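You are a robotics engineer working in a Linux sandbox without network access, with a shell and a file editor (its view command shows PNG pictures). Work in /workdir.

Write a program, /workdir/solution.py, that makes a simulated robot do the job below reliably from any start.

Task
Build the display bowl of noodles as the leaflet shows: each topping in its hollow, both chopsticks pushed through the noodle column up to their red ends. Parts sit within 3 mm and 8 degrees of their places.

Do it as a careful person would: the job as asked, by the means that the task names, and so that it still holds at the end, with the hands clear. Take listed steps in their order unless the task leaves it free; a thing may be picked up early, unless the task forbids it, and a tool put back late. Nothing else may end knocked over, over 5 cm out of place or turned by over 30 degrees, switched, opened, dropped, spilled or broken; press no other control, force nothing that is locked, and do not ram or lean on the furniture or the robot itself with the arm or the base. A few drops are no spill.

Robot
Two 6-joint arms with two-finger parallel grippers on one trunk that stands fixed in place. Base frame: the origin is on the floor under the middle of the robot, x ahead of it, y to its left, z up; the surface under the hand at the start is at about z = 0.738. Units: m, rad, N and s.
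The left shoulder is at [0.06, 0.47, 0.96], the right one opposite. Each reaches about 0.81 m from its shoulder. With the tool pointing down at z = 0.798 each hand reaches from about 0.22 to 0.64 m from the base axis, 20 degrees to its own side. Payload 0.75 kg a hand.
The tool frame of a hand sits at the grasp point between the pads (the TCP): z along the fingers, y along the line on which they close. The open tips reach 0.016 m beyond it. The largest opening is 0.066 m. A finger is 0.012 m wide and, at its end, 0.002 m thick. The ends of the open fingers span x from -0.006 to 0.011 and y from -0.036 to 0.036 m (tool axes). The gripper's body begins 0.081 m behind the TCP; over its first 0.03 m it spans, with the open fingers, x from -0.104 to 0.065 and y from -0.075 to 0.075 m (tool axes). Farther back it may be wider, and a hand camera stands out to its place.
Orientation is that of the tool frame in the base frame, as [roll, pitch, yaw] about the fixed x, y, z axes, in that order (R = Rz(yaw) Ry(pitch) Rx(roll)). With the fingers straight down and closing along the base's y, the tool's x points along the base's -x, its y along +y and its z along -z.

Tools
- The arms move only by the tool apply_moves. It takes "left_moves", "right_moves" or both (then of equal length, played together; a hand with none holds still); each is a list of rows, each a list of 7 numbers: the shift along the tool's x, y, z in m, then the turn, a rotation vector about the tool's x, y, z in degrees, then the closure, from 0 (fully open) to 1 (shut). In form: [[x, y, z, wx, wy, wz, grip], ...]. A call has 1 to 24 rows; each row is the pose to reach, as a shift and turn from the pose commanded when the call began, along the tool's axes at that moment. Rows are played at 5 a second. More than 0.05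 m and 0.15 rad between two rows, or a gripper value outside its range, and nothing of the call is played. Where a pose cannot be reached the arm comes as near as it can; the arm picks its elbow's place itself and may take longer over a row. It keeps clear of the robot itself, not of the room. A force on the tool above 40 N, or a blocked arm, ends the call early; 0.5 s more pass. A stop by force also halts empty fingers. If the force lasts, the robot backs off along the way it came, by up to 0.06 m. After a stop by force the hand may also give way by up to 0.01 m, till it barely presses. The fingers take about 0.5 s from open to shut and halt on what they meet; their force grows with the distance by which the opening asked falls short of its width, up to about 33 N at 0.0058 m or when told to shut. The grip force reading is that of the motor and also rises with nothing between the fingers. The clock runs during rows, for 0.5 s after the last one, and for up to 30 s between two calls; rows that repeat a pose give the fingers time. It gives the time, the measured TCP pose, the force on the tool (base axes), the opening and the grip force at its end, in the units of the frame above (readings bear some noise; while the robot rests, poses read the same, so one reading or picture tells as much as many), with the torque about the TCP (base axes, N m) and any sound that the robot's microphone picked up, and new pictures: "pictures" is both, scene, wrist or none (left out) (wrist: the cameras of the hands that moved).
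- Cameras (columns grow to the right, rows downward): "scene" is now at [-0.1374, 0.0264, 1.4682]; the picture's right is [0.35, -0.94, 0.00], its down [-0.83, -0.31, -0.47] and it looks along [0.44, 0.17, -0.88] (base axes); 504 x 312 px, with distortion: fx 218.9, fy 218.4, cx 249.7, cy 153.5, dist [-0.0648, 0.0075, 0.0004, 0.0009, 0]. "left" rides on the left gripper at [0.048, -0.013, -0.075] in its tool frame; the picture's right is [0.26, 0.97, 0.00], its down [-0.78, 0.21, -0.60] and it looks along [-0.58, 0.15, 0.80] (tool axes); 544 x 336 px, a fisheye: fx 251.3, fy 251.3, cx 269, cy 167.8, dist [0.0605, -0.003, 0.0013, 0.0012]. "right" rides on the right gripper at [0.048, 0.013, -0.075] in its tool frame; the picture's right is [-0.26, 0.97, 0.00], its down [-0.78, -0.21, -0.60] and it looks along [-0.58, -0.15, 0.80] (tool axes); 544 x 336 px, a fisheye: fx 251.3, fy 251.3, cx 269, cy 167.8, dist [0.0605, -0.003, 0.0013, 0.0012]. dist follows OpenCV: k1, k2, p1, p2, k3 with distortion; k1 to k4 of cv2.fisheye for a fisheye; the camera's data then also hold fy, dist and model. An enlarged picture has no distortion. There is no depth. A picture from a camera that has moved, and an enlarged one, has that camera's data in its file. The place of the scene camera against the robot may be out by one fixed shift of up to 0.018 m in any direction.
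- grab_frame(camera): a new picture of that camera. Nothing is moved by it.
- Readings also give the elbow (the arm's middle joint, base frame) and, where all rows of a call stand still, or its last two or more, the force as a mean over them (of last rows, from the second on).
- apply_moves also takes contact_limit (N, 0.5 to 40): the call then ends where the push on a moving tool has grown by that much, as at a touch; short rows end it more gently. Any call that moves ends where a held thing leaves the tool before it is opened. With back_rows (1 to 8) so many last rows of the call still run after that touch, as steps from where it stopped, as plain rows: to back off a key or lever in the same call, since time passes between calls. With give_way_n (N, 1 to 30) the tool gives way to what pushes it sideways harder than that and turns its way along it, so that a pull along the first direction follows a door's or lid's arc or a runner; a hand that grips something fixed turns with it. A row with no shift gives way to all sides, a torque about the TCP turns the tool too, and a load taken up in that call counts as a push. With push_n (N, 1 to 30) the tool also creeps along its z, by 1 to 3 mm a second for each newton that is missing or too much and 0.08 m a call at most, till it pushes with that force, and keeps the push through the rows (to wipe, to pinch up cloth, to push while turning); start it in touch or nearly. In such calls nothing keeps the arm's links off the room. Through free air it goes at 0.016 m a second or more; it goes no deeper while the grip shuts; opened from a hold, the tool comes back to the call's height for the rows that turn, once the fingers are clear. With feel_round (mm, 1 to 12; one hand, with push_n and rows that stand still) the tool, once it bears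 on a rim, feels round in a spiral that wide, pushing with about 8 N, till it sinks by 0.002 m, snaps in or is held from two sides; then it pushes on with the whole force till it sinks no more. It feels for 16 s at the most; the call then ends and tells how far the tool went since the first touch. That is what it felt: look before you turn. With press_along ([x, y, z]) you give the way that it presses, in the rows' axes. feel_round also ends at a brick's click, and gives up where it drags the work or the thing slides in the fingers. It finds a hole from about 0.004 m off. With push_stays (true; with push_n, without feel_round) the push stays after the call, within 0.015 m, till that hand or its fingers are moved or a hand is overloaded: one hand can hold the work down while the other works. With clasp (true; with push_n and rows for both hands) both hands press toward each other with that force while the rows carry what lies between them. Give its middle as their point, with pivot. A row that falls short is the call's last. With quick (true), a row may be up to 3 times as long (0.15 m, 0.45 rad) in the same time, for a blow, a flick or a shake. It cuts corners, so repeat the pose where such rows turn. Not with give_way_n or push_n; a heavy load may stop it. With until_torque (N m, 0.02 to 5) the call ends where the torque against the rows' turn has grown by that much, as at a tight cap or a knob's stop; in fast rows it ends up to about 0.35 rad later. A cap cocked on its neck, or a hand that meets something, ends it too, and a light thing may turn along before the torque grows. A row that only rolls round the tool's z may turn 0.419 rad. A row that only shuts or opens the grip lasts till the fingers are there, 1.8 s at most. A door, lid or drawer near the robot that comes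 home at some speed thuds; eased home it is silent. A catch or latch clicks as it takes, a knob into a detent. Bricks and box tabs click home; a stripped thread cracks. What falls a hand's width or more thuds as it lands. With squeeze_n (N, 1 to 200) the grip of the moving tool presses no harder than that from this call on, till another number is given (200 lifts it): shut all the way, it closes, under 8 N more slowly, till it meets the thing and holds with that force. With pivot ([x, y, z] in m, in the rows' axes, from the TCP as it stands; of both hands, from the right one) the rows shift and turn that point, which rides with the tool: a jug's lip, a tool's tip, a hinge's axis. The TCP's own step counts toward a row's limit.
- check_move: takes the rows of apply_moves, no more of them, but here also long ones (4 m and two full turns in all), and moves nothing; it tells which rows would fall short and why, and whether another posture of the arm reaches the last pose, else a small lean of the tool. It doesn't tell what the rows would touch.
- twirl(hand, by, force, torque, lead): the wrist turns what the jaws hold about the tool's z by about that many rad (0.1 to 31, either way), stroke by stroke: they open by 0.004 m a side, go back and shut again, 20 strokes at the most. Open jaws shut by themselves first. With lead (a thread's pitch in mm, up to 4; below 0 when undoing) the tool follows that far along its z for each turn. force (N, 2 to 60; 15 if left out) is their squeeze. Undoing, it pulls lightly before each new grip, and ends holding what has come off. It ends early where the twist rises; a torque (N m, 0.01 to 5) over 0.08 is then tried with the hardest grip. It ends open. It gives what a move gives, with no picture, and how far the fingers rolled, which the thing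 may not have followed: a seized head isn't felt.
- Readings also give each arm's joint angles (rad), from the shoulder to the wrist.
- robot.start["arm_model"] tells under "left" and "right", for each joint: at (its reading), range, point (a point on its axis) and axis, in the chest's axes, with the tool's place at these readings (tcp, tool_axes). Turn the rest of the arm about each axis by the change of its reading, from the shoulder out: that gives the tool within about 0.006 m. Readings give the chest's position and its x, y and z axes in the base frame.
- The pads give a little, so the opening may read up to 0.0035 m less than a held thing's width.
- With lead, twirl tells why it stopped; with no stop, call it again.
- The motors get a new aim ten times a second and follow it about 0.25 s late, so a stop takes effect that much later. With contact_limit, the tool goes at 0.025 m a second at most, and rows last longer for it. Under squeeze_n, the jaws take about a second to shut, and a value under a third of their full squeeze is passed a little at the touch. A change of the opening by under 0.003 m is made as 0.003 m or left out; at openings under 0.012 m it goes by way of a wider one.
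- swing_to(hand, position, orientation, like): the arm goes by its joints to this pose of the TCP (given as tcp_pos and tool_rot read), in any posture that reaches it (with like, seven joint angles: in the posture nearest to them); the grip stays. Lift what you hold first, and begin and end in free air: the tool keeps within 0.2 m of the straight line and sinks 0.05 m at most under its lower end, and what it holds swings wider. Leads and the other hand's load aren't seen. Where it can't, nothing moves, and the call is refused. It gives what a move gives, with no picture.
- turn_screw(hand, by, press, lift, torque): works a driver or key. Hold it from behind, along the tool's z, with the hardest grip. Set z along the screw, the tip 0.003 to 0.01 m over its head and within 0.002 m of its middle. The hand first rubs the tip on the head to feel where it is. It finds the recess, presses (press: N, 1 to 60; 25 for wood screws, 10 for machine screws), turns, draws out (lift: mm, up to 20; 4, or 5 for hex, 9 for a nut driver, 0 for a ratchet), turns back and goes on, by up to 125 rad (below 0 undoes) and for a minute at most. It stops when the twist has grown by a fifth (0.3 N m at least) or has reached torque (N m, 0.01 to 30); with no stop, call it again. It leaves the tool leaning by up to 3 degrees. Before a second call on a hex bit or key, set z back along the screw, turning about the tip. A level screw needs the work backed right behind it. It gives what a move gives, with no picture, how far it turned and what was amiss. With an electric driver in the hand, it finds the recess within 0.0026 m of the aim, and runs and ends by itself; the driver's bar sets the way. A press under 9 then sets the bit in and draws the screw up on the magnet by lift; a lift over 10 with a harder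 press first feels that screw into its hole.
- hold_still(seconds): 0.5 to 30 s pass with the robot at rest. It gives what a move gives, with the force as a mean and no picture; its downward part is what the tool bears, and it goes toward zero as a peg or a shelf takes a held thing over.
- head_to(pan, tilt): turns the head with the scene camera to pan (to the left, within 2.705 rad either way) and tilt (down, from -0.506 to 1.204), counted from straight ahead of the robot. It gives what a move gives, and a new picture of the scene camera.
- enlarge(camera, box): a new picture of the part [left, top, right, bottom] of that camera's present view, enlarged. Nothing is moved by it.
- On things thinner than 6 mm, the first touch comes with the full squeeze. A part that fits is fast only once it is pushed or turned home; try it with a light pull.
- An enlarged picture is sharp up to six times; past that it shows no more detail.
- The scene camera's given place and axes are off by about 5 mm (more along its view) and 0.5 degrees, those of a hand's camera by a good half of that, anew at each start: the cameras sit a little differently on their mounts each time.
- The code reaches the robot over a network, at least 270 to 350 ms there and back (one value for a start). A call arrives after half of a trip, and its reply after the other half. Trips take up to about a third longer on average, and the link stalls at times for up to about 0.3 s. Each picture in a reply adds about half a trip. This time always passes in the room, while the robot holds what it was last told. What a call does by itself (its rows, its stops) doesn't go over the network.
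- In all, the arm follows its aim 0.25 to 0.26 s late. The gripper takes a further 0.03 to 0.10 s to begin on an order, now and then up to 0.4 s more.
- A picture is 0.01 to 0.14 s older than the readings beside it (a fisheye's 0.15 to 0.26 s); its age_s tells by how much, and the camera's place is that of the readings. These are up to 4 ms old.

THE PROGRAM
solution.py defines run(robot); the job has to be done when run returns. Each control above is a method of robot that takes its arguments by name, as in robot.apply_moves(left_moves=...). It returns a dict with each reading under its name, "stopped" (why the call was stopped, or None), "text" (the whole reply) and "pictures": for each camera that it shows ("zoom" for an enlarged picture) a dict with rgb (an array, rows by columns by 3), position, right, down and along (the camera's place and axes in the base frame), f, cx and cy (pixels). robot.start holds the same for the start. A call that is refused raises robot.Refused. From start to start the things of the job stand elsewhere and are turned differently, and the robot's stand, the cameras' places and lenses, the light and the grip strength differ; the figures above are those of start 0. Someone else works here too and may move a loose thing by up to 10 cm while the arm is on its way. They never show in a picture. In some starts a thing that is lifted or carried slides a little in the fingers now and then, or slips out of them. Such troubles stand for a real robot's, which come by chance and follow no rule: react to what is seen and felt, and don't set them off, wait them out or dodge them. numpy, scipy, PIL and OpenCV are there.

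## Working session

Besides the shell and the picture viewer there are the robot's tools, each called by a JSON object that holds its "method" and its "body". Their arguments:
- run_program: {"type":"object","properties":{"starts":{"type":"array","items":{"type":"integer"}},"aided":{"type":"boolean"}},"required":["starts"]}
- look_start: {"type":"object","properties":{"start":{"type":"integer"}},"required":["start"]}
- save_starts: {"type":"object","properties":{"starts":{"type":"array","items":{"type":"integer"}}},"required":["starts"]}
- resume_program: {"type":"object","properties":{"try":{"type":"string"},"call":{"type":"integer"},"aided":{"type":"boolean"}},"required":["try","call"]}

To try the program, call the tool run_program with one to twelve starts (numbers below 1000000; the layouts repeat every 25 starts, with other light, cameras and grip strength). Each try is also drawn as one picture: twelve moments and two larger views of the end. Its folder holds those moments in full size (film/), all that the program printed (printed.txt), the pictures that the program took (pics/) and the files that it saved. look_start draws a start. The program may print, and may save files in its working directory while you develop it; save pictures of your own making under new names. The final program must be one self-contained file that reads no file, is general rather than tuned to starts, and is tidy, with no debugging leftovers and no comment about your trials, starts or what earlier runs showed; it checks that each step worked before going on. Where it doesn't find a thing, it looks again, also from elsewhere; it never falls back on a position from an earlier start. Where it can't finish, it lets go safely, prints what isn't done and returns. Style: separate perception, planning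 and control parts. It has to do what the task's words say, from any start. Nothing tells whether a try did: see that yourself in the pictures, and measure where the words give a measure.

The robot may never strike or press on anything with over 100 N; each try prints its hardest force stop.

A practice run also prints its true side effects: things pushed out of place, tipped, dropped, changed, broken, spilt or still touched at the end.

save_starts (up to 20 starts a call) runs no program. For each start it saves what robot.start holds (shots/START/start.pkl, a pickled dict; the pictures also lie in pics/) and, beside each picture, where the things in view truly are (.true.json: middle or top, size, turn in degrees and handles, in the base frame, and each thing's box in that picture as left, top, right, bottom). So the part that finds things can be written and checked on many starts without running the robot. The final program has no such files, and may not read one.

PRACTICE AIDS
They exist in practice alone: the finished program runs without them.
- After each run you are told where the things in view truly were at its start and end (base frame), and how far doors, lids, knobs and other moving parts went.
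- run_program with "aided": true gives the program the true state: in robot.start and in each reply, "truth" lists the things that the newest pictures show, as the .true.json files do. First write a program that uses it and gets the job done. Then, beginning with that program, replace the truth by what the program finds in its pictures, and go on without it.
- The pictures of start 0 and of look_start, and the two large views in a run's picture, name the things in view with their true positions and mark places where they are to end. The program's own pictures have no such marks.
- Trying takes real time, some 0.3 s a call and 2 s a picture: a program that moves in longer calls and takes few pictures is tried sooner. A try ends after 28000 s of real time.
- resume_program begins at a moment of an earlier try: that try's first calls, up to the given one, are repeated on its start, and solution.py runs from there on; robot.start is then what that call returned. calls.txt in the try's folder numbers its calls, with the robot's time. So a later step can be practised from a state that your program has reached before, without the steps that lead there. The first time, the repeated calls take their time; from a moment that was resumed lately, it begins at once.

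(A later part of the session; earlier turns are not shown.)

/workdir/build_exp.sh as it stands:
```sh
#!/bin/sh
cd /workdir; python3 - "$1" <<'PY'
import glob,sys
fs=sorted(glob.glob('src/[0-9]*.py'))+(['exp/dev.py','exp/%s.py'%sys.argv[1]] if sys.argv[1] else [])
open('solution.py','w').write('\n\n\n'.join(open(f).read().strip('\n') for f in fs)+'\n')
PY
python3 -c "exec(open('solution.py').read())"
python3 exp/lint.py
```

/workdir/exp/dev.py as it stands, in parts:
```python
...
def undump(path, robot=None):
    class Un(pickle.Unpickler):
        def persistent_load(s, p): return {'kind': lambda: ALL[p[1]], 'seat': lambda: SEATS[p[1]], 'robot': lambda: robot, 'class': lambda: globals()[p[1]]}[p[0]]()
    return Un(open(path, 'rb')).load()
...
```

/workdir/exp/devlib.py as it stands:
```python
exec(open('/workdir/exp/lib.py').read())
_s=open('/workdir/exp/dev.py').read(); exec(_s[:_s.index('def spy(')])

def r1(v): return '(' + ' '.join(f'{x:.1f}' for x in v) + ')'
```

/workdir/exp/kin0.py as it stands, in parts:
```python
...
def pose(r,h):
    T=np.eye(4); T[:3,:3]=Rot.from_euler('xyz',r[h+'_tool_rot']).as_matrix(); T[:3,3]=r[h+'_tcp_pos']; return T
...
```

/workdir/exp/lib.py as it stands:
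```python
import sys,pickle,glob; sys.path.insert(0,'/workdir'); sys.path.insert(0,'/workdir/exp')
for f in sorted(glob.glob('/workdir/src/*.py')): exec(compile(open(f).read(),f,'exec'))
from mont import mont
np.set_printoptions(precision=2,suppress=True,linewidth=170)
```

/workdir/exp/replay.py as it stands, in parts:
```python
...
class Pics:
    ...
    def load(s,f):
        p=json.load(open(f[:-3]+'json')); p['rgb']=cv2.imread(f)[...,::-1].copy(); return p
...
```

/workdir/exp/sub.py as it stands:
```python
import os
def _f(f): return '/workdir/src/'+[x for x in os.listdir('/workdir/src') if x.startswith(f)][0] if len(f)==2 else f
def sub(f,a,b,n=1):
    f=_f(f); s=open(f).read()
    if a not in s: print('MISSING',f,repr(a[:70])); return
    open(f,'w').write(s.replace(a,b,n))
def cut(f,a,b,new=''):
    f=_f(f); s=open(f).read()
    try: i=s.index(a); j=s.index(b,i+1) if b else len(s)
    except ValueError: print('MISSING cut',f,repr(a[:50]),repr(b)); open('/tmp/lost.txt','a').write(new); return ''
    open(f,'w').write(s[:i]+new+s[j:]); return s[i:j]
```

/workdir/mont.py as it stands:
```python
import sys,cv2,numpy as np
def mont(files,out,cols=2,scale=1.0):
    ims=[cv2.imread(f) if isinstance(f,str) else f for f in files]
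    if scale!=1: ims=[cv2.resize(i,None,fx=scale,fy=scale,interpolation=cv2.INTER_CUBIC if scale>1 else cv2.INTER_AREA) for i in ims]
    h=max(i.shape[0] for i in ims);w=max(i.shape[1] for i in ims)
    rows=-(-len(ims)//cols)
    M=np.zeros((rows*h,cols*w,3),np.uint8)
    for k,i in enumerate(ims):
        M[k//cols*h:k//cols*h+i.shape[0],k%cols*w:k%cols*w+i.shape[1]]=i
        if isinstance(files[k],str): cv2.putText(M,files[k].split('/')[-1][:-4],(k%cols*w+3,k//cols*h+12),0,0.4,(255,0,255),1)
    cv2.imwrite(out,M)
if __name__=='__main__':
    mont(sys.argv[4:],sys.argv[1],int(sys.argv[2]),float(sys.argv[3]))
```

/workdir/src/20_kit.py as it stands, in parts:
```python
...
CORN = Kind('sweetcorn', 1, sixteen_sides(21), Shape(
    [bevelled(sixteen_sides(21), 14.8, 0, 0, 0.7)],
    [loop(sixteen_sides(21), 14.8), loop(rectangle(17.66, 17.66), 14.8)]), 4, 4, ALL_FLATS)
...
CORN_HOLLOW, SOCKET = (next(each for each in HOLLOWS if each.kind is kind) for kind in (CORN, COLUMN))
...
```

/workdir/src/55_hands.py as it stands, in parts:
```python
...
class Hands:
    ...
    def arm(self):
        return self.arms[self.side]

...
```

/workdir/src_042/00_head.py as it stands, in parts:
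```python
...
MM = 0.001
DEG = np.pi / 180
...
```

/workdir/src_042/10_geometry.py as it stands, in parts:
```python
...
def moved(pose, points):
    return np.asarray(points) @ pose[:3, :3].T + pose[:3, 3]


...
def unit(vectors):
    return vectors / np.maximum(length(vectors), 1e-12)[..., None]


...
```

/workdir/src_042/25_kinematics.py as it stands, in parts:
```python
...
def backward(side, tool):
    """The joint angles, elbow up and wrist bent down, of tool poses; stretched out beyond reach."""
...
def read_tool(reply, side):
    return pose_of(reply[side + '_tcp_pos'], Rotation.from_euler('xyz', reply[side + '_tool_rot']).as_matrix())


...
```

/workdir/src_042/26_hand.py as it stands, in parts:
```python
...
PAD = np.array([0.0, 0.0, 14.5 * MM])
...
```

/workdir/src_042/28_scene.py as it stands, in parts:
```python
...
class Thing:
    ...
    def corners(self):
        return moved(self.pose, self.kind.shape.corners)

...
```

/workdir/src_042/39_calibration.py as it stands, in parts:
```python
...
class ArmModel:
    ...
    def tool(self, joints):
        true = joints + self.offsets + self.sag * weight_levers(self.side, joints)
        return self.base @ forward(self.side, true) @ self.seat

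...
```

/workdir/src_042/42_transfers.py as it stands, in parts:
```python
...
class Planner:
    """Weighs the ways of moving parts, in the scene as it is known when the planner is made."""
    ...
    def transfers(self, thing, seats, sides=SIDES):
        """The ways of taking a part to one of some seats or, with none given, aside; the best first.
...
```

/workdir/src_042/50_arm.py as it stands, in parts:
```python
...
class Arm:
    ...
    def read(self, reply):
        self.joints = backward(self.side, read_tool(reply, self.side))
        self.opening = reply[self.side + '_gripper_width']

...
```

```bash
cd /workdir && cat src/42_transfers.py src/46_entries.py
```

```text
# ======================================================================================
# Planning: which hand takes a part, and how
# ======================================================================================

STEEPEST = np.cos(56 * DEG)
PAD_FRICTION = 0.78


@dataclass
class Hold:
    """The tool's pose in a part's frame, the part's width between the fingers, and a cost.

    The give is how much narrower the part gets if it turns as the fingers shut.
    """
    tool: np.ndarray
    width: float
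    cost: float = 0.0
    give: float = 0.0

    @property
    def is_steady(self):
        return self.give < 1.5 * MM

    def is_met_by(self, opening):
        """Whether fingers that have shut to an opening hold the part."""
        slack = min(3 * MM, self.width / 2)
        return -self.give - slack <= opening + 1 * MM - self.width <= slack


@dataclass
class Transfer:
    """A part's way to a goal, which is in a seat or else on the table.

    The bank is how the part is rolled over by the time that the fingers have shut on it.
    """
    side: str
    thing: Thing
    hold: Hold
    bank: np.ndarray
    opening: float
    cost: float
    goal: np.ndarray = None
    seat: Seat = None

    @property
    def grasp(self):
        return self.thing.pose @ self.bank @ self.hold.tool

    @property
    def way(self):
        """The way along which the fingers come down on the part."""
        return way_out(self.grasp) if self.thing.leans or self.hold.width > 10 * MM else UP


@lru_cache(maxsize=None)
def holds_of(kind):
    holds = []
    for direction, half_turn, pitch in itertools.product(kind.grips, (0, np.pi), np.arange(-180, 180, 10) * DEG):
        across, by_its_ends = heading(direction), kind in (EGG, BAMBOO, SEAWEED) and direction == 0
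        point = np.array([kind.grip_at[0], 0, kind.grip_at[1]])
        if kind in TOPPINGS:
            point[2] = point[2] + 4 * MM * abs(np.sin(pitch)) if np.cos(pitch) > STEEPEST else kind.height / 2
        elif by_its_ends:
            point[2] += 23 * MM
        spans = kind.outline @ across[:2] * MM
        point += across * ((spans.min() + spans.max()) / 2 - point @ across)
        rotation = about(2, direction + half_turn - np.pi / 2) @ about(1, np.pi + pitch)
        cost = by_its_ends * (8.0 if kind is SEAWEED else 1.5)
        holds.append(Hold(pose_of(point, rotation) @ pose_of(-PAD), np.ptp(spans), cost))
    return holds


def makeshift_holds(thing, least_purchase):
    """Holds across a part in any direction and at any slope, also by the very ends of the fingers.

    The purchase is how far the fingers reach past the flanks that would glance off them and shoot the part away.
    """
    holds, corners = [], thing.corners - thing.middle
    directions = yaw_of(thing.pose) + np.arange(32) * np.pi / 16
    spans = corners @ heading(directions).T
    widths, middles = np.ptp(spans, axis=0), heading(directions) * (spans.min(0) + spans.max(0))[:, None] / 2
    for k, pitch in itertools.product(range(32), np.arange(-54, 55, 3) * DEG):
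        rotation = about(2, directions[k] - np.pi / 2) @ about(1, np.pi + pitch)
        ahead = heading(directions[k] + np.copysign(np.pi / 2, pitch))
        depths, skew = corners @ ahead, abs(np.sin(k * np.pi / 8)) * (thing.kind.grips == SQUARE_FLATS)
        flanks_end = max(depths[(way * spans[:, k] - PAD_FRICTION * depths).argmax()] for way in (1, -1))
        for past, height in itertools.product(np.array([5, 0, -5]) * abs(np.sin(pitch)), (-1.5, 2, 5.5)):
            purchase = (past + 3 - 0.7 * height) * MM - flanks_end
            if purchase > least_purchase:
                pad = thing.level @ pose_of(middles[k] + (ahead * past + UP * height) * MM, rotation)
                cost = 2 * skew + max(4 - purchase / (2 * MM), 0) + np.hypot(past, height) / 4
                holds.append(Hold(pad @ pose_of(-PAD), widths[k], cost, widths[k] - widths.min()))
    return holds


def banks_of(kind):
    """The rolls that leave a part the same or in which a thin one yields to the fingers, with each hold's cost."""
    grip, thin = pose_of(UP * kind.grip_at[1]), np.array([hold.width < 10 * MM for hold in holds_of(kind)])
    angles = (0,) + (6, -6, 12, -12) * int(thin.any()) + (24, -24) * (kind is CHOPSTICK)
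    banks = [turned_in_place(kind, np.eye(4), heading(0) * 2 * np.pi * k / kind.rolls)
             @ grip @ pose_of(rotation=about(0, angle * DEG)) @ inverse(grip)
             for k in range(kind.rolls) for angle in angles]
    costs = [np.where(thin | (angle == 0), abs(angle) / 2, np.inf) for angle in angles * kind.rolls]
    return np.array(banks), np.array(costs)


def faces_of(thing):
    """The poses in which a part can be put down: upright, and lying if it cannot stand or has fallen."""
    kind, up = thing.kind, thing.uprightness
    axes = kind.grips[:1] if kind in (EGG, BAMBOO, SEAWEED) else kind.grips
    on_its_side = kind is SEAWEED or kind is not CHOPSTICK and up < 0.9
    tilts = [heading(axis) * way * np.pi / 2 for axis in axes for way in (1, -1) if on_its_side]
    upright, upside_down = [np.zeros(3)] * (kind is not SEAWEED), [heading(0) * np.pi] * int(up < -0.5)
    return [lying(kind, tilt) for tilt in upright + tilts + upside_down]


def way_out(tool):
    """The steepest way in which open fingers slide off a part without brushing it."""
    return unit(UP - tool[:3, 1] * tool[2, 1])


def release_opening(width):
    return max(width + 4 * MM, 13 * MM)


def posture_costs(model, tools):
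    """How awkward tool poses are for an arm; infinite where it cannot take them."""
    joints = model.joints(tools)
    slack = np.minimum(joints - JOINT_LOW, JOINT_HIGH - joints)
    room = body_room(model.side, forward(model.side, joints))
    camera_down = -(tools[..., :3, :3] @ unit(PAD - model.mount[:3, 3]))[..., 2]
    costs = (np.clip(1 - slack / [0.3, 0.15, 0.5, 0.3, 0.25, 0.2], 0, 1) ** 2).sum(-1) * 3
    costs += 4 * (1 + tools[..., 2, 2]) + 3 * np.clip(0.85 - camera_down, 0, 1) + 0.3 * joints[..., 3] ** 2
    costs += np.maximum(2 - room / (10 * MM), 0) ** 2
    return np.where((slack.min(-1) > 0.02) & (room > -8 * MM), costs, np.inf)


def free_spots(scene, sides, thing, count):
    """Spots with room for a part: handy for some arms, out of the bowl's way and apart from each other."""
    spots = np.array(list(itertools.product(np.arange(0.27, 0.62, 0.015), np.arange(-0.6, 0.61, 0.015))))
    scene = replace(scene, loose=[each for each in scene.loose if each is not thing])
    rooms = [inside_by(scene.top, spots)] + [each.distance(spots) for each in scene.loose]
    bowls_way = np.linspace(scene.bowl[:2, 3], bowl_goal(scene), 5)
    rooms += [length(spots - middle) - BOWL_RADIUS - 30 * MM for middle in bowls_way]
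    room = np.min(rooms, 0) - min(thing.kind.radius, 25 * MM)
    costs = np.clip(max(60 * MM, thing.kind.radius) - room, 0, None) / (12 * MM)
    costs += length(spots - thing.middle[:2]) / 0.25
    reach = np.max([length(spots - SHOULDER[side][:2]) for side in sides], 0)
    costs += ((reach - 0.39) / 0.08) ** 2 + np.where(room < 22 * MM, np.inf, 0)
    chosen = []
    while len(chosen) < count and np.isfinite(costs).any():
        chosen.append(spots[costs.argmin()])
        costs[length(spots - chosen[-1]) < 0.1] = np.inf
    return chosen


class Planner:
    """Weighs the ways of moving parts, in the scene as it is known when the planner is made."""
    FINGER_MARGINS = (6 * MM, 3.5 * MM, 1.5 * MM)
    TIGHTNESS = np.array([0.0, 0.7, 2.5, np.inf])
    SEAT_WEIGHT = 1.5
    DETOUR = 5.0
    SLANT = 12.0
    MISHAP = 3.0
    HIDDEN_FOOT = 2.0

    def __init__(self, scene, models):
        self.scene, self.models = scene, models
        self._reliefs = {}

    def reliefs(self, thing, middle):
        middle = np.round(middle[:2] / (20 * MM)) * 20 * MM
        key = (thing, *middle)
        if key not in self._reliefs:
            solids, floor = self.scene.solids([thing]), self.scene.table
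            self._reliefs[key] = [Relief(solids, floor, middle, 0.28, 4 * MM, 9 * MM)] + [
                Relief(solids, floor, middle, 0.09, 1 * MM, margin) for margin in self.FINGER_MARGINS]
        return self._reliefs[key]

    def costs(self, side, thing, poses, holds, openings, approach):
        """The cost of each of some holds of a part at each of some poses that lie at one spot."""
        tools = np.asarray(poses)[:, None] @ np.array([hold.tool for hold in holds])
        costs = np.full(tools.shape[:2], np.inf)
        sizes = np.round(np.asarray(openings) / MM).astype(int) * (tools[..., 2, 2] < -STEEPEST)
        for size in np.unique(sizes[sizes > 0]):
            chosen = tools[sizes == size]
            _, first, back = np.unique(np.round(chosen, 5) + 0.0, True, True, axis=0)
            costs[sizes == size] = self.tool_costs(side, thing, chosen[first], size, approach)[back.ravel()]
        return costs

    def tool_costs(self, side, thing, tools, opening_in_mm, approach):
        """How awkward and how tight tool poses at a part are."""
        model = self.models[side]
        costs = np.maximum(posture_costs(model, tools), 0.5 * posture_costs(model, shifted(tools, approach)))
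        costs += self.SLANT * tools[:, 2, 1] ** 2
        for tool in self.scene.mishaps:
            alike = (tools[:, :3, :3] * tool[:3, :3]).sum((1, 2)) > 1 + 2 * np.cos(15 * DEG)
            costs += self.MISHAP * (alike & (length(tools[:, :2, 3] - tool[:2, 3]) < 25 * MM))
        tools = tools[np.isfinite(costs)]
        if len(tools):
            coarse, *fine = self.reliefs(thing, (tools[:, :3, :3] @ PAD + tools[:, :3, 3]).mean(0))
            touching = sum(relief.lift(tools, fingertip_points(opening_in_mm)) > -1.5 * MM for relief in fine)
            low = np.clip(coarse.lift(tools, hand_points(side, opening_in_mm)) / (12 * MM) + 1.4, 0, None)
            costs[np.isfinite(costs)] += self.TIGHTNESS[touching] + np.where(low < 1, low, np.inf)
        return costs

    def pick_costs(self, side, thing, poses, holds):
        """The cost of each of some holds of a part at each of some poses, and how far to open for it.

        A part that lies low is taken a little higher, with the fingertips on the floor.
        """
        lies = Thing(thing.kind, poses[0])
        floor = self.scene.bowl[2, 3] if self.scene.over_noodles(lies) else self.scene.table
        thickness = np.ptp(np.maximum(lies.corners[:, 2], floor))
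        poses = shifted(np.asarray(poses), UP * np.clip(8 * MM - thickness / 2, 0, 4.5 * MM))
        wide, narrow = ([min(hold.width + more, FULL_OPENING) for hold in holds] for more in (16 * MM, 9 * MM))
        roomy, tight = (self.costs(side, thing, poses, holds, each, UP * lies.hover) for each in (wide, narrow))
        return np.minimum(roomy, tight + 1) + [hold.cost for hold in holds], np.where(roomy < tight + 1, wide, narrow)

    def seat_costs(self, side, thing, seat):
        """The poses in which a part fills a seat, and the cost of each hold at each of them."""
        home, holds = self.scene.host_of(seat) @ seat.home, holds_of(seat.kind)
        poses = [home @ flat_pose(0, 0, 0, k * 2 * np.pi / seat.kind.turns) for k in range(seat.kind.turns)]
        approach = home[:3, :3] @ seat.way * (seat.depth + 20 * MM)
        costs = self.costs(side, thing, poses, holds, [release_opening(hold.width) for hold in holds], approach)
        cameras = np.array([hold.tool for hold in holds]) @ self.models[side].mount
        in_sight = (unit(seat.lead - cameras[:, :3, 3]) * cameras[:, :3, 2]).sum(1) > np.cos(31 * DEG)
        if seat.kind is CHOPSTICK:
            in_sight &= cameras[:, :3, 2] @ -seat.way > 0.85
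        if seat.kind is COLUMN:
            costs += self.HIDDEN_FOOT * (inside_by(COLUMN.outline * MM, cameras[:, :3, 3]) > -15 * MM)
        return poses, self.SEAT_WEIGHT * np.where(in_sight, costs, np.inf)

    def transfers(self, thing, seats, sides=SIDES):
        """The ways of taking a part to one of some seats or, with none given, aside; the best first.

        Where no hand or no hold suits both ends, or only a makeshift hold takes it, the part
        is put down on the way to be taken anew.
        """
        starts = list(filter(None, (self.picks(side, thing) for side in sides)))
        if not starts:
            starts, seats = filter(None, (self.makeshift_picks(side, thing) for side in sides)), []
        return sorted((way for picks in starts for way in self.completed(picks, seats)), key=lambda way: way.cost)

    def picks(self, side, thing):
        """For each proper hold of a part, a transfer that has no goal yet; none if the hand cannot take the part."""
        holds, (banks, bank_costs) = holds_of(thing.kind), banks_of(thing.kind)
        costs, openings = self.pick_costs(side, thing, thing.pose @ banks, holds)
        costs += bank_costs
        return [Transfer(side, thing, holds[k], banks[best], openings[best, k], costs[best, k])
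                for k, best in enumerate(costs.argmin(0))] if np.isfinite(costs).any() else []

    def makeshift_picks(self, side, thing):
        """The best few transfers, without a goal yet, in which a hand takes a free part by a makeshift hold."""
        if not thing.kind.stands_free:
            return []
        holds = makeshift_holds(thing, 3.5 * MM if self.scene.cramped.count(thing) < 3 else 0)
        (costs,), (openings,) = self.pick_costs(side, thing, [thing.pose], holds)
        return [Transfer(side, thing, holds[k], np.eye(4), openings[k], costs[k])
                for k in np.argsort(costs)[:12] if np.isfinite(costs[k])]

    def completed(self, picks, seats):
        """The transfers that go on from one hand's picks of a part to one of some seats, or to a stop."""
        side, thing, holds = picks[0].side, picks[0].thing, [pick.hold for pick in picks]
        first = np.array([pick.cost for pick in picks])
        ends = [(seat, *self.seat_costs(side, thing, seat)) for seat in seats]
        onward = np.min([costs.min(0) for _, _, costs in ends] or [np.zeros(len(holds))], 0)
        if not seats or (first + onward).min() > first.min() + onward.min() + self.DETOUR:
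            ends += [(None, *end) for end in self.stops(side, thing, holds, onward)]
        if thing.kind in TOPPINGS and onward.min() > self.DETOUR:
            ends += [(None, *end) for end in self.handovers(side, thing, holds, seats)]
        return [replace(picks[k], cost=first[k] + costs[:, k].min(), goal=poses[costs[:, k].argmin()], seat=seat)
                for seat, poses, costs in ends for k in np.flatnonzero(np.isfinite(first + costs.min(0)))]

    def ways_to(self, seat):
        """For each part that can fill a seat, its best way there."""
        parts = [thing for thing in self.scene.loose if thing.kind is seat.kind]
        return [way for thing in parts for way in self.transfers(thing, [seat])[:1]]

    def resting_poses(self, sides, thing, count):
        """For each of so many free spots and each face of a part, the poses in which it can be put down."""
        for spot, face in itertools.product(free_spots(self.scene, sides, thing, count), faces_of(thing)):
            poses = np.array([flat_pose(*spot, self.scene.table, k * np.pi / 8) @ face for k in range(16)])
            poses = poses[self.reliefs(thing, spot)[0].lift(poses, thing.kind.shape.skin) < 1 * MM]
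            if len(poses):
                yield poses

    def handovers(self, side, thing, holds, seats):
        """Poses on the table, and the cost of each of some holds there with that of the other hand's way to a seat."""
        other, = set(SIDES) - {side}
        onward = np.min([self.seat_costs(other, thing, seat)[1].min(0) for seat in seats], 0)
        for poses in self.resting_poses(SIDES, thing, 3):
            down, up = (self.pick_costs(each, thing, poses, holds)[0] for each in (side, other))
            yield poses, down + (up + onward).min(1, keepdims=True) + self.DETOUR

    def stops(self, side, thing, holds, onward):
        """Poses on the table, and the cost of each of some holds there with that of the same hand's way onward."""
        stops = [(poses, self.pick_costs(side, thing, poses, holds)[0])
                 for poses in self.resting_poses([side], thing, 2 if thing.uprightness > 0.9 else 4)]
        for _ in range(3):
            ends = [(poses, costs + (costs + onward).min(1, keepdims=True) + self.DETOUR) for poses, costs in stops]
            onward = np.min([onward] + [costs.min(0) for _, costs in ends], 0)
        return ends


def blockers(scene, models, thing):
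    """The parts that have to go before a hand can take a part: as few as can be, and rather the handy ones."""
    def is_free(gone):
        planner = Planner(replace(scene, loose=[each for each in scene.loose if each not in gone]), models)
        return any(planner.picks(side, thing) or planner.makeshift_picks(side, thing) for side in SIDES)

    parts = [each for each in scene.loose
             if each is not thing and each.kind in KINDS and each.distance(thing.middle) < 0.25]
    if not is_free(parts):
        return []
    for part in sorted(parts, key=lambda each: each.kind in TOPPINGS):
        if is_free([each for each in parts if each is not part]):
            parts.remove(part)
    return parts


def next_seat(scene, models):
    """Of the seats that are due, the one that would be hardest to fill last."""
    def hardship(seat):
        others = {each: each.home for each in seats if each is not seat}
        ways = Planner(replace(scene, seated={**scene.seated, **others}), models).ways_to(seat)
        lacking = len(scene.open_seats([seat.kind])) - len(ways)
        return scene.missing(seat.kind) <= 0, lacking, max([0] + [way.cost for way in ways])

    seats = scene.due_seats()
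    return seats[0] if len(seats) == 1 else max(seats, key=hardship)
# ======================================================================================
# Planning: the last millimetres into a hollow or a hole
# ======================================================================================

COLUMN_LEAN = 4 * DEG
PROBES_ASIDE = (0, 0, 1.8, -1.8, 0, 3.3, -3.3, 1, -1)


def entry_poses(seat, outward, attempt):
    """Poses about a hollow's mouth that dip a part's low side in, draw it to the wall and set it upright."""
    kind = seat.kind
    low = outward[:2] * (-1) ** attempt
    low = np.sign(low) if len(kind.outline) <= 8 else unit(low)
    slope = np.clip(unit(low) * 1.2 / np.abs(kind.outline).max(0), -0.06, 0.06)
    stages = [(-1.2, 4.5, 1), (-1.2, 1.5, 1), (-1.2, -1, 1), (-1.2, -2.5, 1), (1.0, -2.5, 1), (2.5, -2.5, 1),
              (-0.5, -3, 1), (2.0, -3.5, 1), (1.5, -4.5, 0.5), (0.5, -6, 0), (0, -8, 0)]
    tilt = np.r_[-slope[1], slope[0], 0]
    return [pose_of(np.r_[low * ahead, height] * MM, turn(tilt * share)) for ahead, height, share in stages]


def is_threaded(seat, column, stick):
    """Whether a chopstick lies in a hole of the column."""
    pose = inverse(column @ seat.mouth) @ stick
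    return pose[0, 3] < 0 and pose[0, 0] > 0.98 and length(pose[1:3, 3]) < 12 * MM


def probing_poses(seat, attempt):
    """A chopstick's poses before its hole, just inside it and then lower, about the column's home.

    A tip that comes too high leans the column, which drops back over it on its way down.
    """
    aside = PROBES_ASIDE[attempt % len(PROBES_ASIDE)]
    high, low = (4.5, -6) if attempt else (1, -2.5)
    stages = (-3.5, high), (4.5, high), (5, low)
    return [shifted(seat.at(depth * MM), np.array([0, aside, height]) * MM) for depth, height in stages]


def threading_poses(seat, depth, stalls):
    """A chopstick's poses for its next step, about the column's home.

    The least push leans the column against its socket, and the chopstick binds unless it
    follows the leaning hole. Where it has stalled, it is worked round on its way.
    """
    goal = min(depth + (5 if stalls else 12) * MM, seat.depth + (3 + stalls) * MM)
    hole, poses = pose_of(UP * seat.mouth[2, 3]), []
    for share in np.arange(1, 13) / 12 if stalls else [1]:
        now = depth + (goal - depth) * share
        lean = COLUMN_LEAN * np.clip(now / (35 * MM), 0, 1)
        wiggle = 1.5 * DEG * np.sin(np.pi * share) * np.roll(heading(4 * np.pi * share), 1)
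        wiggled = hole @ pose_of(rotation=turn(wiggle)) @ inverse(hole)
        poses.append(leaning(COLUMN, [0, -lean, 0]) @ wiggled @ seat.at(now))
    return poses
```

```bash
cd /workdir && cat src/50_arm.py src/26_hand.py; cat exp/t_q2.py; ls runs/042_start74/snap3* runs/042_start74/v035* runs/042_start74/v037*
```

```text
# ======================================================================================
# Control: one arm
# ======================================================================================

def lag(side, joints, ways):
    """How far the joints stay from their aim after moving the given ways, each from -1 to 1."""
    lever = weight_levers(side, joints)[..., 1:2]
    sag = np.array([0, 2, 8, 0, 0, 0]) + lever * [0, 51.5, 0, 0, 0, 0]
    friction = np.array([3, 5, 7, 4, 4, 4]) + lever * [0, 23.5, 0, 0, 0, 0]
    return (sag - ways * friction) / 1000


def park_pose(side):
    return tool_pose([0.25, -0.55 * MIRROR[side], 1.05], 0)


class Arm:
    """Moves an arm along paths of joint angles, ahead of its friction and sag."""
    ROW_SHIFT, ROW_TURN, ROWS = 32 * MM, 0.13, 24

    def __init__(self, robot, side):
        self.robot, self.side = robot, side
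        self.model = ArmModel(side, inverse(read_tool(robot.start, side)) @ told_pose(robot.start['pictures'][side]))
        self.grip = 0.0
        self.ways = np.zeros(6)
        self.read(robot.start)
        self.aim = self.wish = self.joints
        pose = park_pose(side)
        try:
            self.read(robot.swing_to(hand=side, position=pose[:3, 3].tolist(),
                                     orientation=Rotation.from_matrix(pose[:3, :3]).as_euler('xyz').tolist()))
            self.aim, self.wish = backward(side, pose), self.joints
        except robot.Refused:
            self.line([pose], 1.0)
        self.parked = True

    def read(self, reply):
        self.joints = backward(self.side, read_tool(reply, self.side))
        self.opening = reply[self.side + '_gripper_width']

    @property
    def tool(self):
        return self.model.tool(self.joints)

    def rows(self, aims):
        steps = inverse(forward(self.side, self.aim)) @ forward(self.side, aims)
        return np.c_[steps[:, :3, 3], turn_vector(steps) / DEG, np.full(len(aims), self.grip)].tolist()

    def play(self, aims):
        """Plays aims for the joints as rows; gives what cut them short, if anything did."""
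        try:
            reply = self.robot.apply_moves(**{self.side + '_moves': self.rows(np.array(aims))}, pictures='none')
        except self.robot.Refused as refusal:
            raise Trouble(str(refusal)) from refusal
        self.read(reply)
        self.aim = aims[-1]
        cut = reply['stopped'] or next((key for key in reply if 'out of reach' in key), None)
        if cut:
            self.aim = self.wish = self.joints
            self.ways = np.zeros(6)
        return cut

    def follow(self, path, speed=1.0, free=True):
        """Moves along a path; in free air, where the joints come to rest tells where their aim is."""
        self.parked = False
        path = np.vstack([self.joints if free else self.wish, path])
        tools = forward(self.side, path)
        steps = inverse(tools[:-1]) @ tools[1:]
        sizes = np.maximum(length(steps[:, :3, 3]) / self.ROW_SHIFT, length(turn_vector(steps)) / self.ROW_TURN)
        run = np.r_[0, np.cumsum(sizes / speed + 1e-9)]
        ends = np.linspace(0, run[-1], int(run[-1] / (self.ROWS - 5)) + 2)
        for begin, end in zip(ends, ends[1:]):
            count = int(np.ceil(end - begin)) + 2 * (end - begin > 0.5)
            pace = np.minimum(np.minimum(np.arange(count) + 1, count - np.arange(count)), 2.5)
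            marks = np.r_[begin, begin + (end - begin) * np.cumsum(pace) / pace.sum()]
            self.trace(np.array([np.interp(marks, run, angles) for angles in path.T]).T)
        if free:
            self.aim = self.aim + 0.8 * (self.joints - self.wish) * (np.abs(self.ways) == 1)

    def trace(self, points):
        """Moves from the first of some joint angles through the others, one to a row."""
        aims = []
        for before, point in zip(points, points[1:]):
            self.ways = np.clip(self.ways + (point - before) / 0.0008, -1, 1)
            aims.append(point - lag(self.side, point, self.ways))
        self.wish = points[-1]
        aims = self.spaced(aims)
        for first in range(0, len(aims), self.ROWS):
            cut = self.play(aims[first:first + self.ROWS])
            if cut:
                raise Trouble(cut)

    def spaced(self, aims):
        """Aims with more of them put in where two lie too far apart for a row."""
        spaced = [self.aim]
        for aim in aims:
            step = step_between(*forward(self.side, [spaced[-1], aim]))
            count = int(max(length(step[:3]) / 0.048, length(step[3:]) / 0.145)) + 1
            spaced += list(np.linspace(spaced[-1], aim, count + 1)[1:])
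        return spaced[1:]

    def line(self, goals, speed=0.5, free=True):
        """Moves the tool in straight lines through goals."""
        goals = [self.tool if free else self.model.tool(self.wish)] + list(goals)
        tools = [blend(a, b, share) for a, b in zip(goals, goals[1:]) for share in np.linspace(0, 1, 9)[1:]]
        self.follow(self.model.joints(np.array(tools)), speed, free)

    def settle(self, goal, point, across=0.5 * MM, height=1.5 * MM, tries=4):
        """Brings a point that rides with the tool to where the goal has it.

        The wrist makes the last correction across, as its steps are the finest.
        """
        for _ in range(tries):
            miss = moved(goal, point) - moved(self.tool, point)
            if length(miss[:2]) < across and abs(miss[2]) < height:
                return
            joints = self.model.joints(goal)
            if abs(miss[2]) < height and length(miss[:2]) < 3 * MM:
                joints = self.by_wrist(goal, point)
            self.follow([np.where(np.abs(joints - self.joints) > 0.001, joints, self.joints)])

    def lower_to(self, goal, way=UP):
        """Lowers the fingers to a goal, the last bit by itself; tells whether they got there."""
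        for height, slack in ((13 * MM, 14 * MM), (0, 6.5 * MM)):
            stage = shifted(goal, way * height)
            self.line([stage], 0.3)
            if length(moved(self.tool, PAD) - moved(stage, PAD)) > slack:
                return False
        self.settle(goal, PAD, 1.2 * MM, 1.5 * MM, 3)
        return True

    def by_wrist(self, goal, point):
        """The joint angles at which the wrist alone has brought a point over its place."""
        def misses(wrist):
            tool = self.model.tool(np.r_[self.joints[:3], wrist])
            across = (moved(tool, point) - moved(goal, point))[:2]
            return np.r_[across / MM, turn_vector(tool @ inverse(goal)) / (2 * DEG)]

        return np.r_[self.joints[:3], least_squares(misses, self.joints[3:]).x]

    def press(self, goals):
        """Aims the tool at goals, one to a row, while it may touch something."""
        self.trace(np.vstack([self.wish, self.model.joints(np.array(goals))]))

    def relax(self):
        """Takes the aim back to where the joints are."""
        self.wish, self.ways = self.joints, np.zeros(6)
        self.play(self.spaced([self.wish - lag(self.side, self.wish, self.ways)]))

    def open_to(self, opening):
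        grip = float(np.clip(1 - opening / FULL_OPENING, 0, 1))
        if abs(grip - self.grip) > 0.03:
            self.grip = grip
            self.play([self.aim] * 2)

    def shut(self):
        self.grip = 1.0
        self.play([self.aim] * 3)
# ======================================================================================
# The hands as a model
# ======================================================================================

FULL_OPENING = 66 * MM
PAD = np.array([0.0, 0.0, 14.5 * MM])
FINGER_SECTIONS = ((16, -5, 5, 0, 0.7), (-14, -16.3, 10.6, 3.3, 15.4), (-56, -29, 25, 8, 29), (-81, -29, 25, 8, 29))


def finger(sign, opening, sections=FINGER_SECTIONS):
    """A finger in the tool frame, from its sections: z, the span of x, and the span of y."""
    return Hull(np.array([[x, sign * (y + opening / MM / 2), z] for z, *xs, inner, outer in sections
                          for x in xs for y in (inner, outer)]) * MM)


def fingers(opening):
    return [finger(sign, opening, FINGER_SECTIONS[k:k + n]) for sign in (1, -1) for k, n in ((0, 2), (1, 3))]


def hand_body(side):
    """The gripper's body, its camera, its bracket and the wrist, in the tool frame."""
    low, high = sorted((-2 * MIRROR[side], 28 * MIRROR[side]))
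    return [box((-42, -77, -118), (34, 77, -79)), box((28, low, -104), (64, high, -74)),
            box((-120, -26, -148), (-30, 26, -100)), box((-34, -34, -240), (34, 34, -116))]


DECK_EDGE = np.array([0.17, 0.831])
SHOULDER_FOOT = np.array([0.101, 0.888])
GUARD_BALLS = np.array([[0, y * sign, z, radius] for sign in (1, -1) for y, z, radius in (
    (30, -5, 26.5), (30, -48, 43), (21, -90, 63), (0, -150, 50), (0, -200, 60))]) * MM


def body_gaps(side, tools):
    """How far the balls by which the robot guards a hand lie beyond and above its deck and its shoulder's foot."""
    middles = GUARD_BALLS[:, :3] @ np.swapaxes(tools[..., :3, :3], -1, -2) + tools[..., None, :3, 3]
    around = np.stack([length(middles[..., :2] - SHOULDER[side][:2]), middles[..., 2]], -1)
    return np.stack([middles[..., ::2] - DECK_EDGE, around - SHOULDER_FOOT], -3)


def body_room(side, tools):
    """How far a hand is from the robot's body, at tool poses as the robot reads them."""
    return (length(np.maximum(body_gaps(side, tools), 0)) - GUARD_BALLS[:, 3]).min((-1, -2))


def body_lift(side, tools, room):
    """How far a hand has to rise to have some room from the robot's body."""
    beyond, above = np.moveaxis(body_gaps(side, tools), -1, 0)
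    lacking = (GUARD_BALLS[:, 3] + room) ** 2 - np.maximum(beyond, 0) ** 2
    return np.where(lacking > 0, np.sqrt(np.abs(lacking)) - above, -np.inf).max((-1, -2))
import sys
exec(open('/workdir/exp/devlib.py').read())
log=pickle.load(open('runs/%s/log.pkl'%sys.argv[1],'rb'))
side=sys.argv[2]
for n,name,k,r in log:
    if any(int(a.split('-')[0])<=n<=int(a.split('-')[1]) for a in sys.argv[3:]) and name=='apply_moves':
        print(n,r.get('time'),r.get(side+'_tcp_pos'),r.get(side+'_joint angles'),r.get(side+'_force'),r.get(side+'_gripper_width'),len(k.get(side+'_moves',[])))
runs/042_start74/snap306.pkl
runs/042_start74/snap311.pkl
runs/042_start74/snap323.pkl
runs/042_start74/snap333.pkl
runs/042_start74/snap354.pkl
runs/042_start74/snap365.pkl
runs/042_start74/snap387.pkl
runs/042_start74/v0357_stand.jpg
runs/042_start74/v0378_chart.jpg
```

```bash
cd /workdir && cat > exp/t_a2.py <<'E'
exec(open('/workdir/exp/devlib.py').read())
n,job,more=undump('runs/042_start74/snap365.pkl')
sc=job.scene; arm=job.hands.arms['right']
t=[x for x in sc.loose if x.kind is CORN][0]
print('corn',t.pose[:3,3]*1e3,'table',sc.table*1e3,'cramped',sc.cramped.count(t))
log=pickle.load(open('runs/042_start74/log.pkl','rb'))
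for k,name,kw,r in log:
    if 359<=k<=365 and name=='apply_moves':
        T=arm.model.tool(backward('right',read_tool(r,'right')))
        p=moved(T,PAD)-t.pose[:3,3]; ah=unit(T[:3,2]*[1,1,0])
        print(k,'ahead %.1f side %.1f z %.1f'%(p@ah*1e3,p@T[:3,1]*1e3,p[2]*1e3),'pitch %.1f slant %.1f'%(np.arccos(-T[2,2])/DEG,np.arcsin(T[2,1])/DEG))
sc.mishaps=sc.mishaps[:-1]
ws=Planner(sc,job.hands.models).transfers(t,[CORN_HOLLOW],['right'])
for w in ws[:14]:
    T=w.grasp;p=moved(T,PAD)-t.pose[:3,3]; ah=unit(T[:3,2]*[1,1,0])
    print('%.1f'%w.cost,w.seat is not None,'ahead %.1f z %.1f pitch %.0f'%(p@ah*1e3,p[2]*1e3,np.arccos(-T[2,2])/DEG),'hold cost %.1f'%w.hold.cost, w.opening)
for x in sc.loose: print(x.kind.name,r1(x.middle*1e3))
E
python3 exp/t_a2.py; python3 mont.py /tmp/m.png 2 1.0 runs/042_start74/v0357_stand.jpg runs/042_start74/v0378_chart.jpg
```

```text
corn [600.32  -4.82 729.74] table 728.8754760916173 cramped 1
359 ahead -4.6 side -0.1 z 40.7 pitch 38.5 slant -0.6
360 ahead 0.7 side 1.9 z 31.6 pitch 40.2 slant 0.2
361 ahead -5.5 side -0.4 z 10.1 pitch 38.7 slant 0.4
362 ahead -5.2 side -1.3 z 9.3 pitch 38.3 slant -0.6
363 ahead -3.6 side -0.5 z 10.9 pitch 39.0 slant 0.2
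364 ahead -4.0 side -0.3 z 12.6 pitch 38.7 slant -0.0
365 ahead -3.2 side 0.1 z 13.5 pitch 38.8 slant 0.2
15.1 False ahead -3.1 z 12.9 pitch 39 hold cost 1.6 0.058000000000000496
15.4 False ahead -3.1 z 12.9 pitch 39 hold cost 1.6 0.058000000000000496
19.0 False ahead 0.0 z 5.9 pitch 48 hold cost 0.4 0.058000000000000496
19.0 False ahead 0.0 z 9.4 pitch 48 hold cost 0.5 0.058000000000000496
19.7 False ahead 0.0 z 9.4 pitch 51 hold cost 0.5 0.058000000000000496
19.9 False ahead -3.7 z 9.4 pitch 48 hold cost 1.1 0.058000000000000496
19.9 False ahead 0.0 z 9.4 pitch 48 hold cost 0.5 0.058000000000000496
19.9 False ahead -3.7 z 5.9 pitch 48 hold cost 1.0 0.058000000000000496
20.0 False ahead -3.5 z 9.4 pitch 45 hold cost 1.0 0.058000000000000496
20.0 False ahead 3.5 z 9.4 pitch 45 hold cost 1.0 0.058000000000000496
20.1 False ahead 0.0 z 5.9 pitch 48 hold cost 0.4 0.058000000000000496
20.2 False ahead 0.0 z 5.9 pitch 51 hold cost 0.4 0.058000000000000496
20.6 False ahead 0.0 z 12.9 pitch 48 hold cost 1.4 0.058000000000000496
20.7 False ahead 0.0 z 9.4 pitch 51 hold cost 0.5 0.058000000000000496
leaflet (745.9 37.8 855.5)
noodle column (609.9 -235.3 794.3)
seaweed sheet (598.2 373.9 766.8)
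seaweed sheet (584.3 295.1 766.7)
chopstick (475.6 -169.5 750.9)
seaweed rack (592.4 334.8 737.1)
chopstick rest (495.2 -205.4 737.9)
sweetcorn (600.3 -4.8 737.1)
mushroom (490.2 300.4 738.8)
spring onion (364.3 -282.0 736.4)
butter cube (436.6 -345.1 736.9)
chopstick (464.1 -451.2 732.9)
```

View /tmp/m.png

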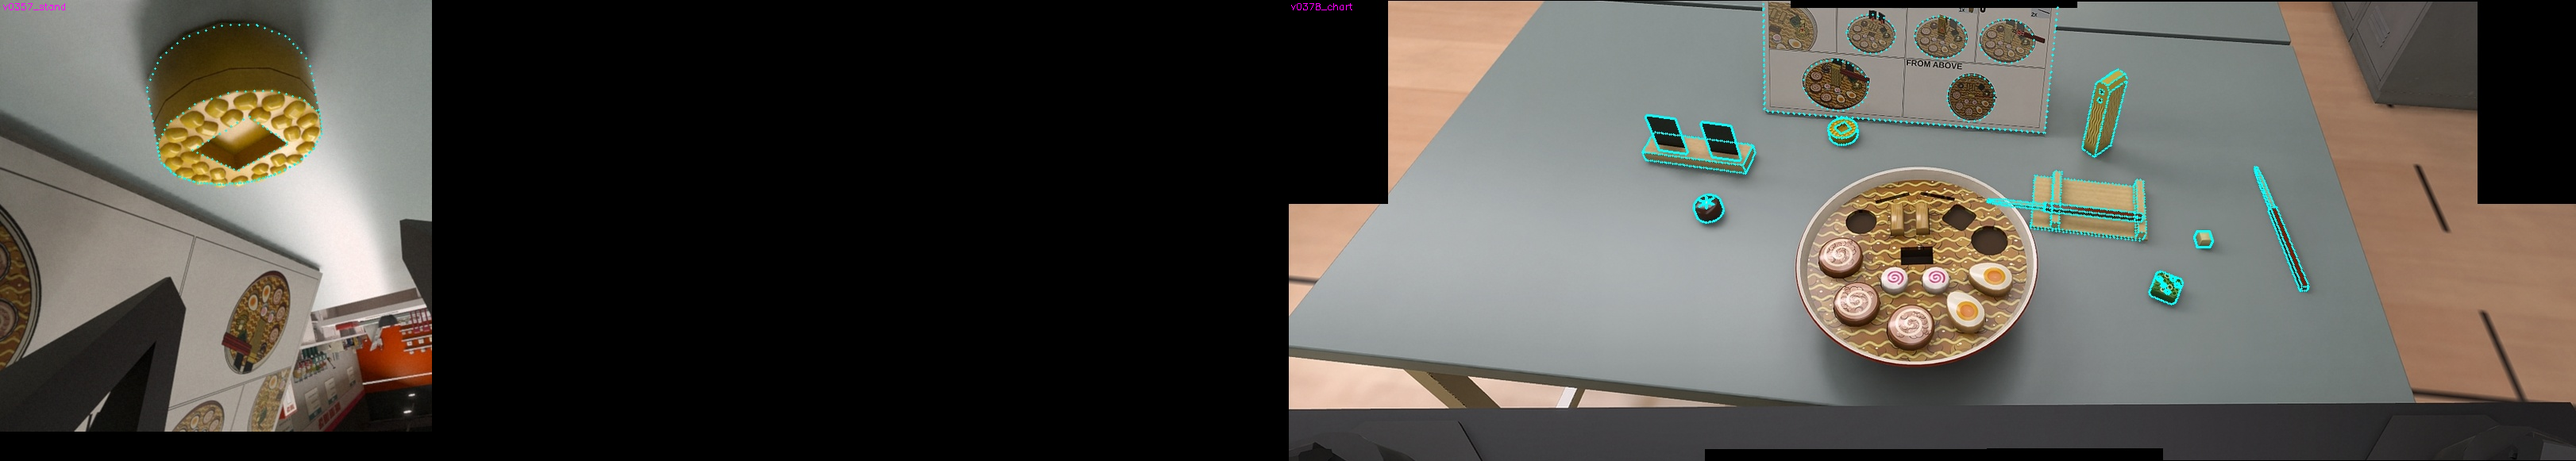

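```bash
cd /workdir && python3 - <<'E'
exec(open('exp/sub.py').read())
sub('42','''    The purchase is how far the fingers reach past the flanks that would glance off them and shoot the part away.
''','''    The purchase is how far the fingers reach below the part's top, and past the flanks that
    would glance off them and shoot it away.
''')
sub('42','''            purchase = (past + 3 - 0.7 * height) * MM - flanks_end
''','''            purchase = min((past + 3 - 0.7 * height) * MM - flanks_end, corners[:, 2].max() - height * MM)
''')
E
./build_exp.sh x4; nproc; cat exp/L; export OMP_NUM_THREADS=1; (timeout 560 python3 exp/sim.py 1 0 $(cat exp/L) > /tmp/sim0.txt 2>&1 &) ; timeout 560 python3 exp/sim.py 5 1 $(cat exp/L) > /tmp/sim1.txt 2>&1; cut -c1-170 /tmp/sim0.txt | tail -30; echo; cut -c1-170 /tmp/sim1.txt | tail -30
```

```text
2
50 51 52 53 54 55 56 57 58 59 60 61 62 63 64 65 66 42 43 69 21 22 23 24
50 0 ok  moves 22 again 0 bowl [0.35 0.03] -86 15s
51 1 ok  moves 22 again 0 bowl [0.36 0.01] -87 12s
52 2 ok  moves 19 again 0 bowl [0.37 0.04] -85 11s
53 3 ok  moves 22 again 0 bowl [0.37 0.05] -93 13s
54 4 ok  moves 22 again 0 bowl [0.37 0.04] -79 14s
55 5 ok  moves 22 again 0 bowl [0.35 0.04] -76 13s
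56 6 ok  moves 22 again 0 bowl [0.36 0.05] -86 14s
57 7 ok  moves 20 again 0 bowl [0.35 0.03] -75 15s bamboo r seat c13.9 tilt50 camdn w15-0 h12 q1=1.168 (0.848,)
58 8 ok  moves 18 again 0 bowl [0.35 0.05] -82 9s
59 9 ok  moves 23 again 0 bowl [0.36 0.01] -81 14s bamboo r stop c16.9 tilt50 camdn w40-0 h12 q1=1.169 ()
60 10 ok  moves 22 again 0 bowl [0.37 0.02] -85 12s
61 11 ok  moves 18 again 0 bowl [0.35 0.01] -85 9s
62 12 ok  moves 24 again 0 bowl [0.35 0.03] -86 14s
63 13 ok  moves 26 again 0 bowl [0.35 0.03] -79 16s seaweed l seat c9.5 tilt40 camup w4-0 h34 q1=1.196 (0.572,)
64 14 ok  moves 20 again 1 bowl [0.37 0.04] -88 18s seaweed l stop c33.9 tilt40 camup w42-0 h57 q1=0.667 () seaweed l seat c14.2 tilt50 camdn w42-0 h2 q1=0.975 (0.727,)
65 15 ok  moves 24 again 0 bowl [0.36 0.03] -85 15s
66 16 ok  moves 21 again 0 bowl [0.37 0.04] -68 13s
42 17 ok  moves 22 again 0 bowl [0.35 0.05] -85 13s
43 18 ok  moves 23 again 0 bowl [0.37 0.03] -79 16s
69 19 ok  moves 24 again 0 bowl [0.31 0.11] -78 14s
21 21 ok  moves 23 again 0 bowl [0.35 0.03] -89 17s
22 22 ok  moves 23 again 0 bowl [0.37 0.03] -85 14s fish l seat c9.1 tilt40 camdn w29-0 h11 q1=1.197 (0.989,)
23 23 ok  moves 25 again 0 bowl [0.39 0.05] -86 18s chopstick r seat c10.9 tilt32 camdn w8-0 h3 q1=1.106 ()

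50 0 ok fish cake -> [0.39 0.48] moves 22 again 0 bowl [0.34 0.02] -68 14s
51 1 ok bamboo shoot -> [ 0.41 -0.45] moves 23 again 0 bowl [0.36 0.03] -81 12s
52 2 ok butter cube -> [ 0.62 -0.21] moves 19 again 0 bowl [0.36 0.03] -89 12s
53 3 ok bamboo shoot -> [ 0.38 -0.1 ] moves 24 again 0 bowl [0.36 0.01] -88 16s
54 4 ok pork slice -> [0.32 0.5 ] moves 21 again 0 bowl [0.35 0.05] -77 11s
55 5 ok egg half -> [0.35 0.08] moves 22 again 0 bowl [0.35 0.01] -74 12s
56 6 ok pork slice -> [0.46 0.39] moves 21 again 0 bowl [0.35 0.02] -83 12s
57 7 ok mushroom -> [0.55 0.36] moves 20 again 0 bowl [0.35 0.01] -84 13s
58 8 ok spring onion -> [ 0.49 -0.24] moves 20 again 0 bowl [0.33 0.04] -80 11s
59 9 ok fish cake -> [0.57 0.31] moves 21 again 0 bowl [0.37 0.04] -83 12s
60 10 ok egg half -> [0.49 0.47] moves 22 again 0 bowl [0.37 0.02] -79 12s
61 11 ok bamboo shoot -> [ 0.37 -0.32] moves 19 again 0 bowl [0.35 0.01] -85 9s chopstick r seat c9.6 tilt31 camdn w8-0 h3 q1=1.195 ()
62 12 ok noodle column -> [ 0.66 -0.13] moves 24 again 0 bowl [0.36 0.04] -84 15s
63 13 ok pork slice -> [ 0.32 -0.1 ] moves 27 again 0 bowl [0.35 0.04] -82 16s
64 14 ok spring onion -> [ 0.65 -0.31] moves 21 again 1 bowl [0.34 0.02] -75 19s seaweed l stop c33.7 tilt40 camup w42-0 h57 q1=0.702 () seaweed l seat c15.1 tilt40 camdn
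65 15 ok spring onion -> [ 0.31 -0.29] moves 22 again 0 bowl [0.35 0.02] -77 13s
66 16 ok egg half -> [0.39 0.09] moves 21 again 0 bowl [0.37 0.03] -77 13s
42 17 ok butter cube -> [ 0.5  -0.12] moves 22 again 0 bowl [0.35 0.02] -75 13s
43 18 ok sweetcorn -> [ 0.35 -0.36] moves 24 again 0 bowl [0.36 0.04] -79 16s
69 19 ok bamboo shoot -> [ 0.27 -0.  ] moves 23 again 0 bowl [0.33 0.09] -78 13s bamboo r seat c12.1 tilt50 camdn w15-0 h12 q1=0.818 (1.16,)
21 21 ok bamboo shoot -> [ 0.6  -0.09] moves 22 again 0 bowl [0.34 0.02] -90 15s
22 22 ok egg half -> [0.51 0.31] moves 23 again 0 bowl [0.39 0.02] -75 14s
23 23 ok bamboo shoot -> [ 0.49 -0.35] moves 23 again 0 bowl [0.41 0.04] -85 13s chopstick r seat c12.6 tilt32 camdn w8-0 h3 q1=1.179 ()
24 24 ok spring onion -> [ 0.35 -0.23] moves 25 again 1 bowl [0.35 0.02] -75 22s sweetcorn r stop c27.8 tilt54 camdn w42-1 h9 q1=1.207 ()
```

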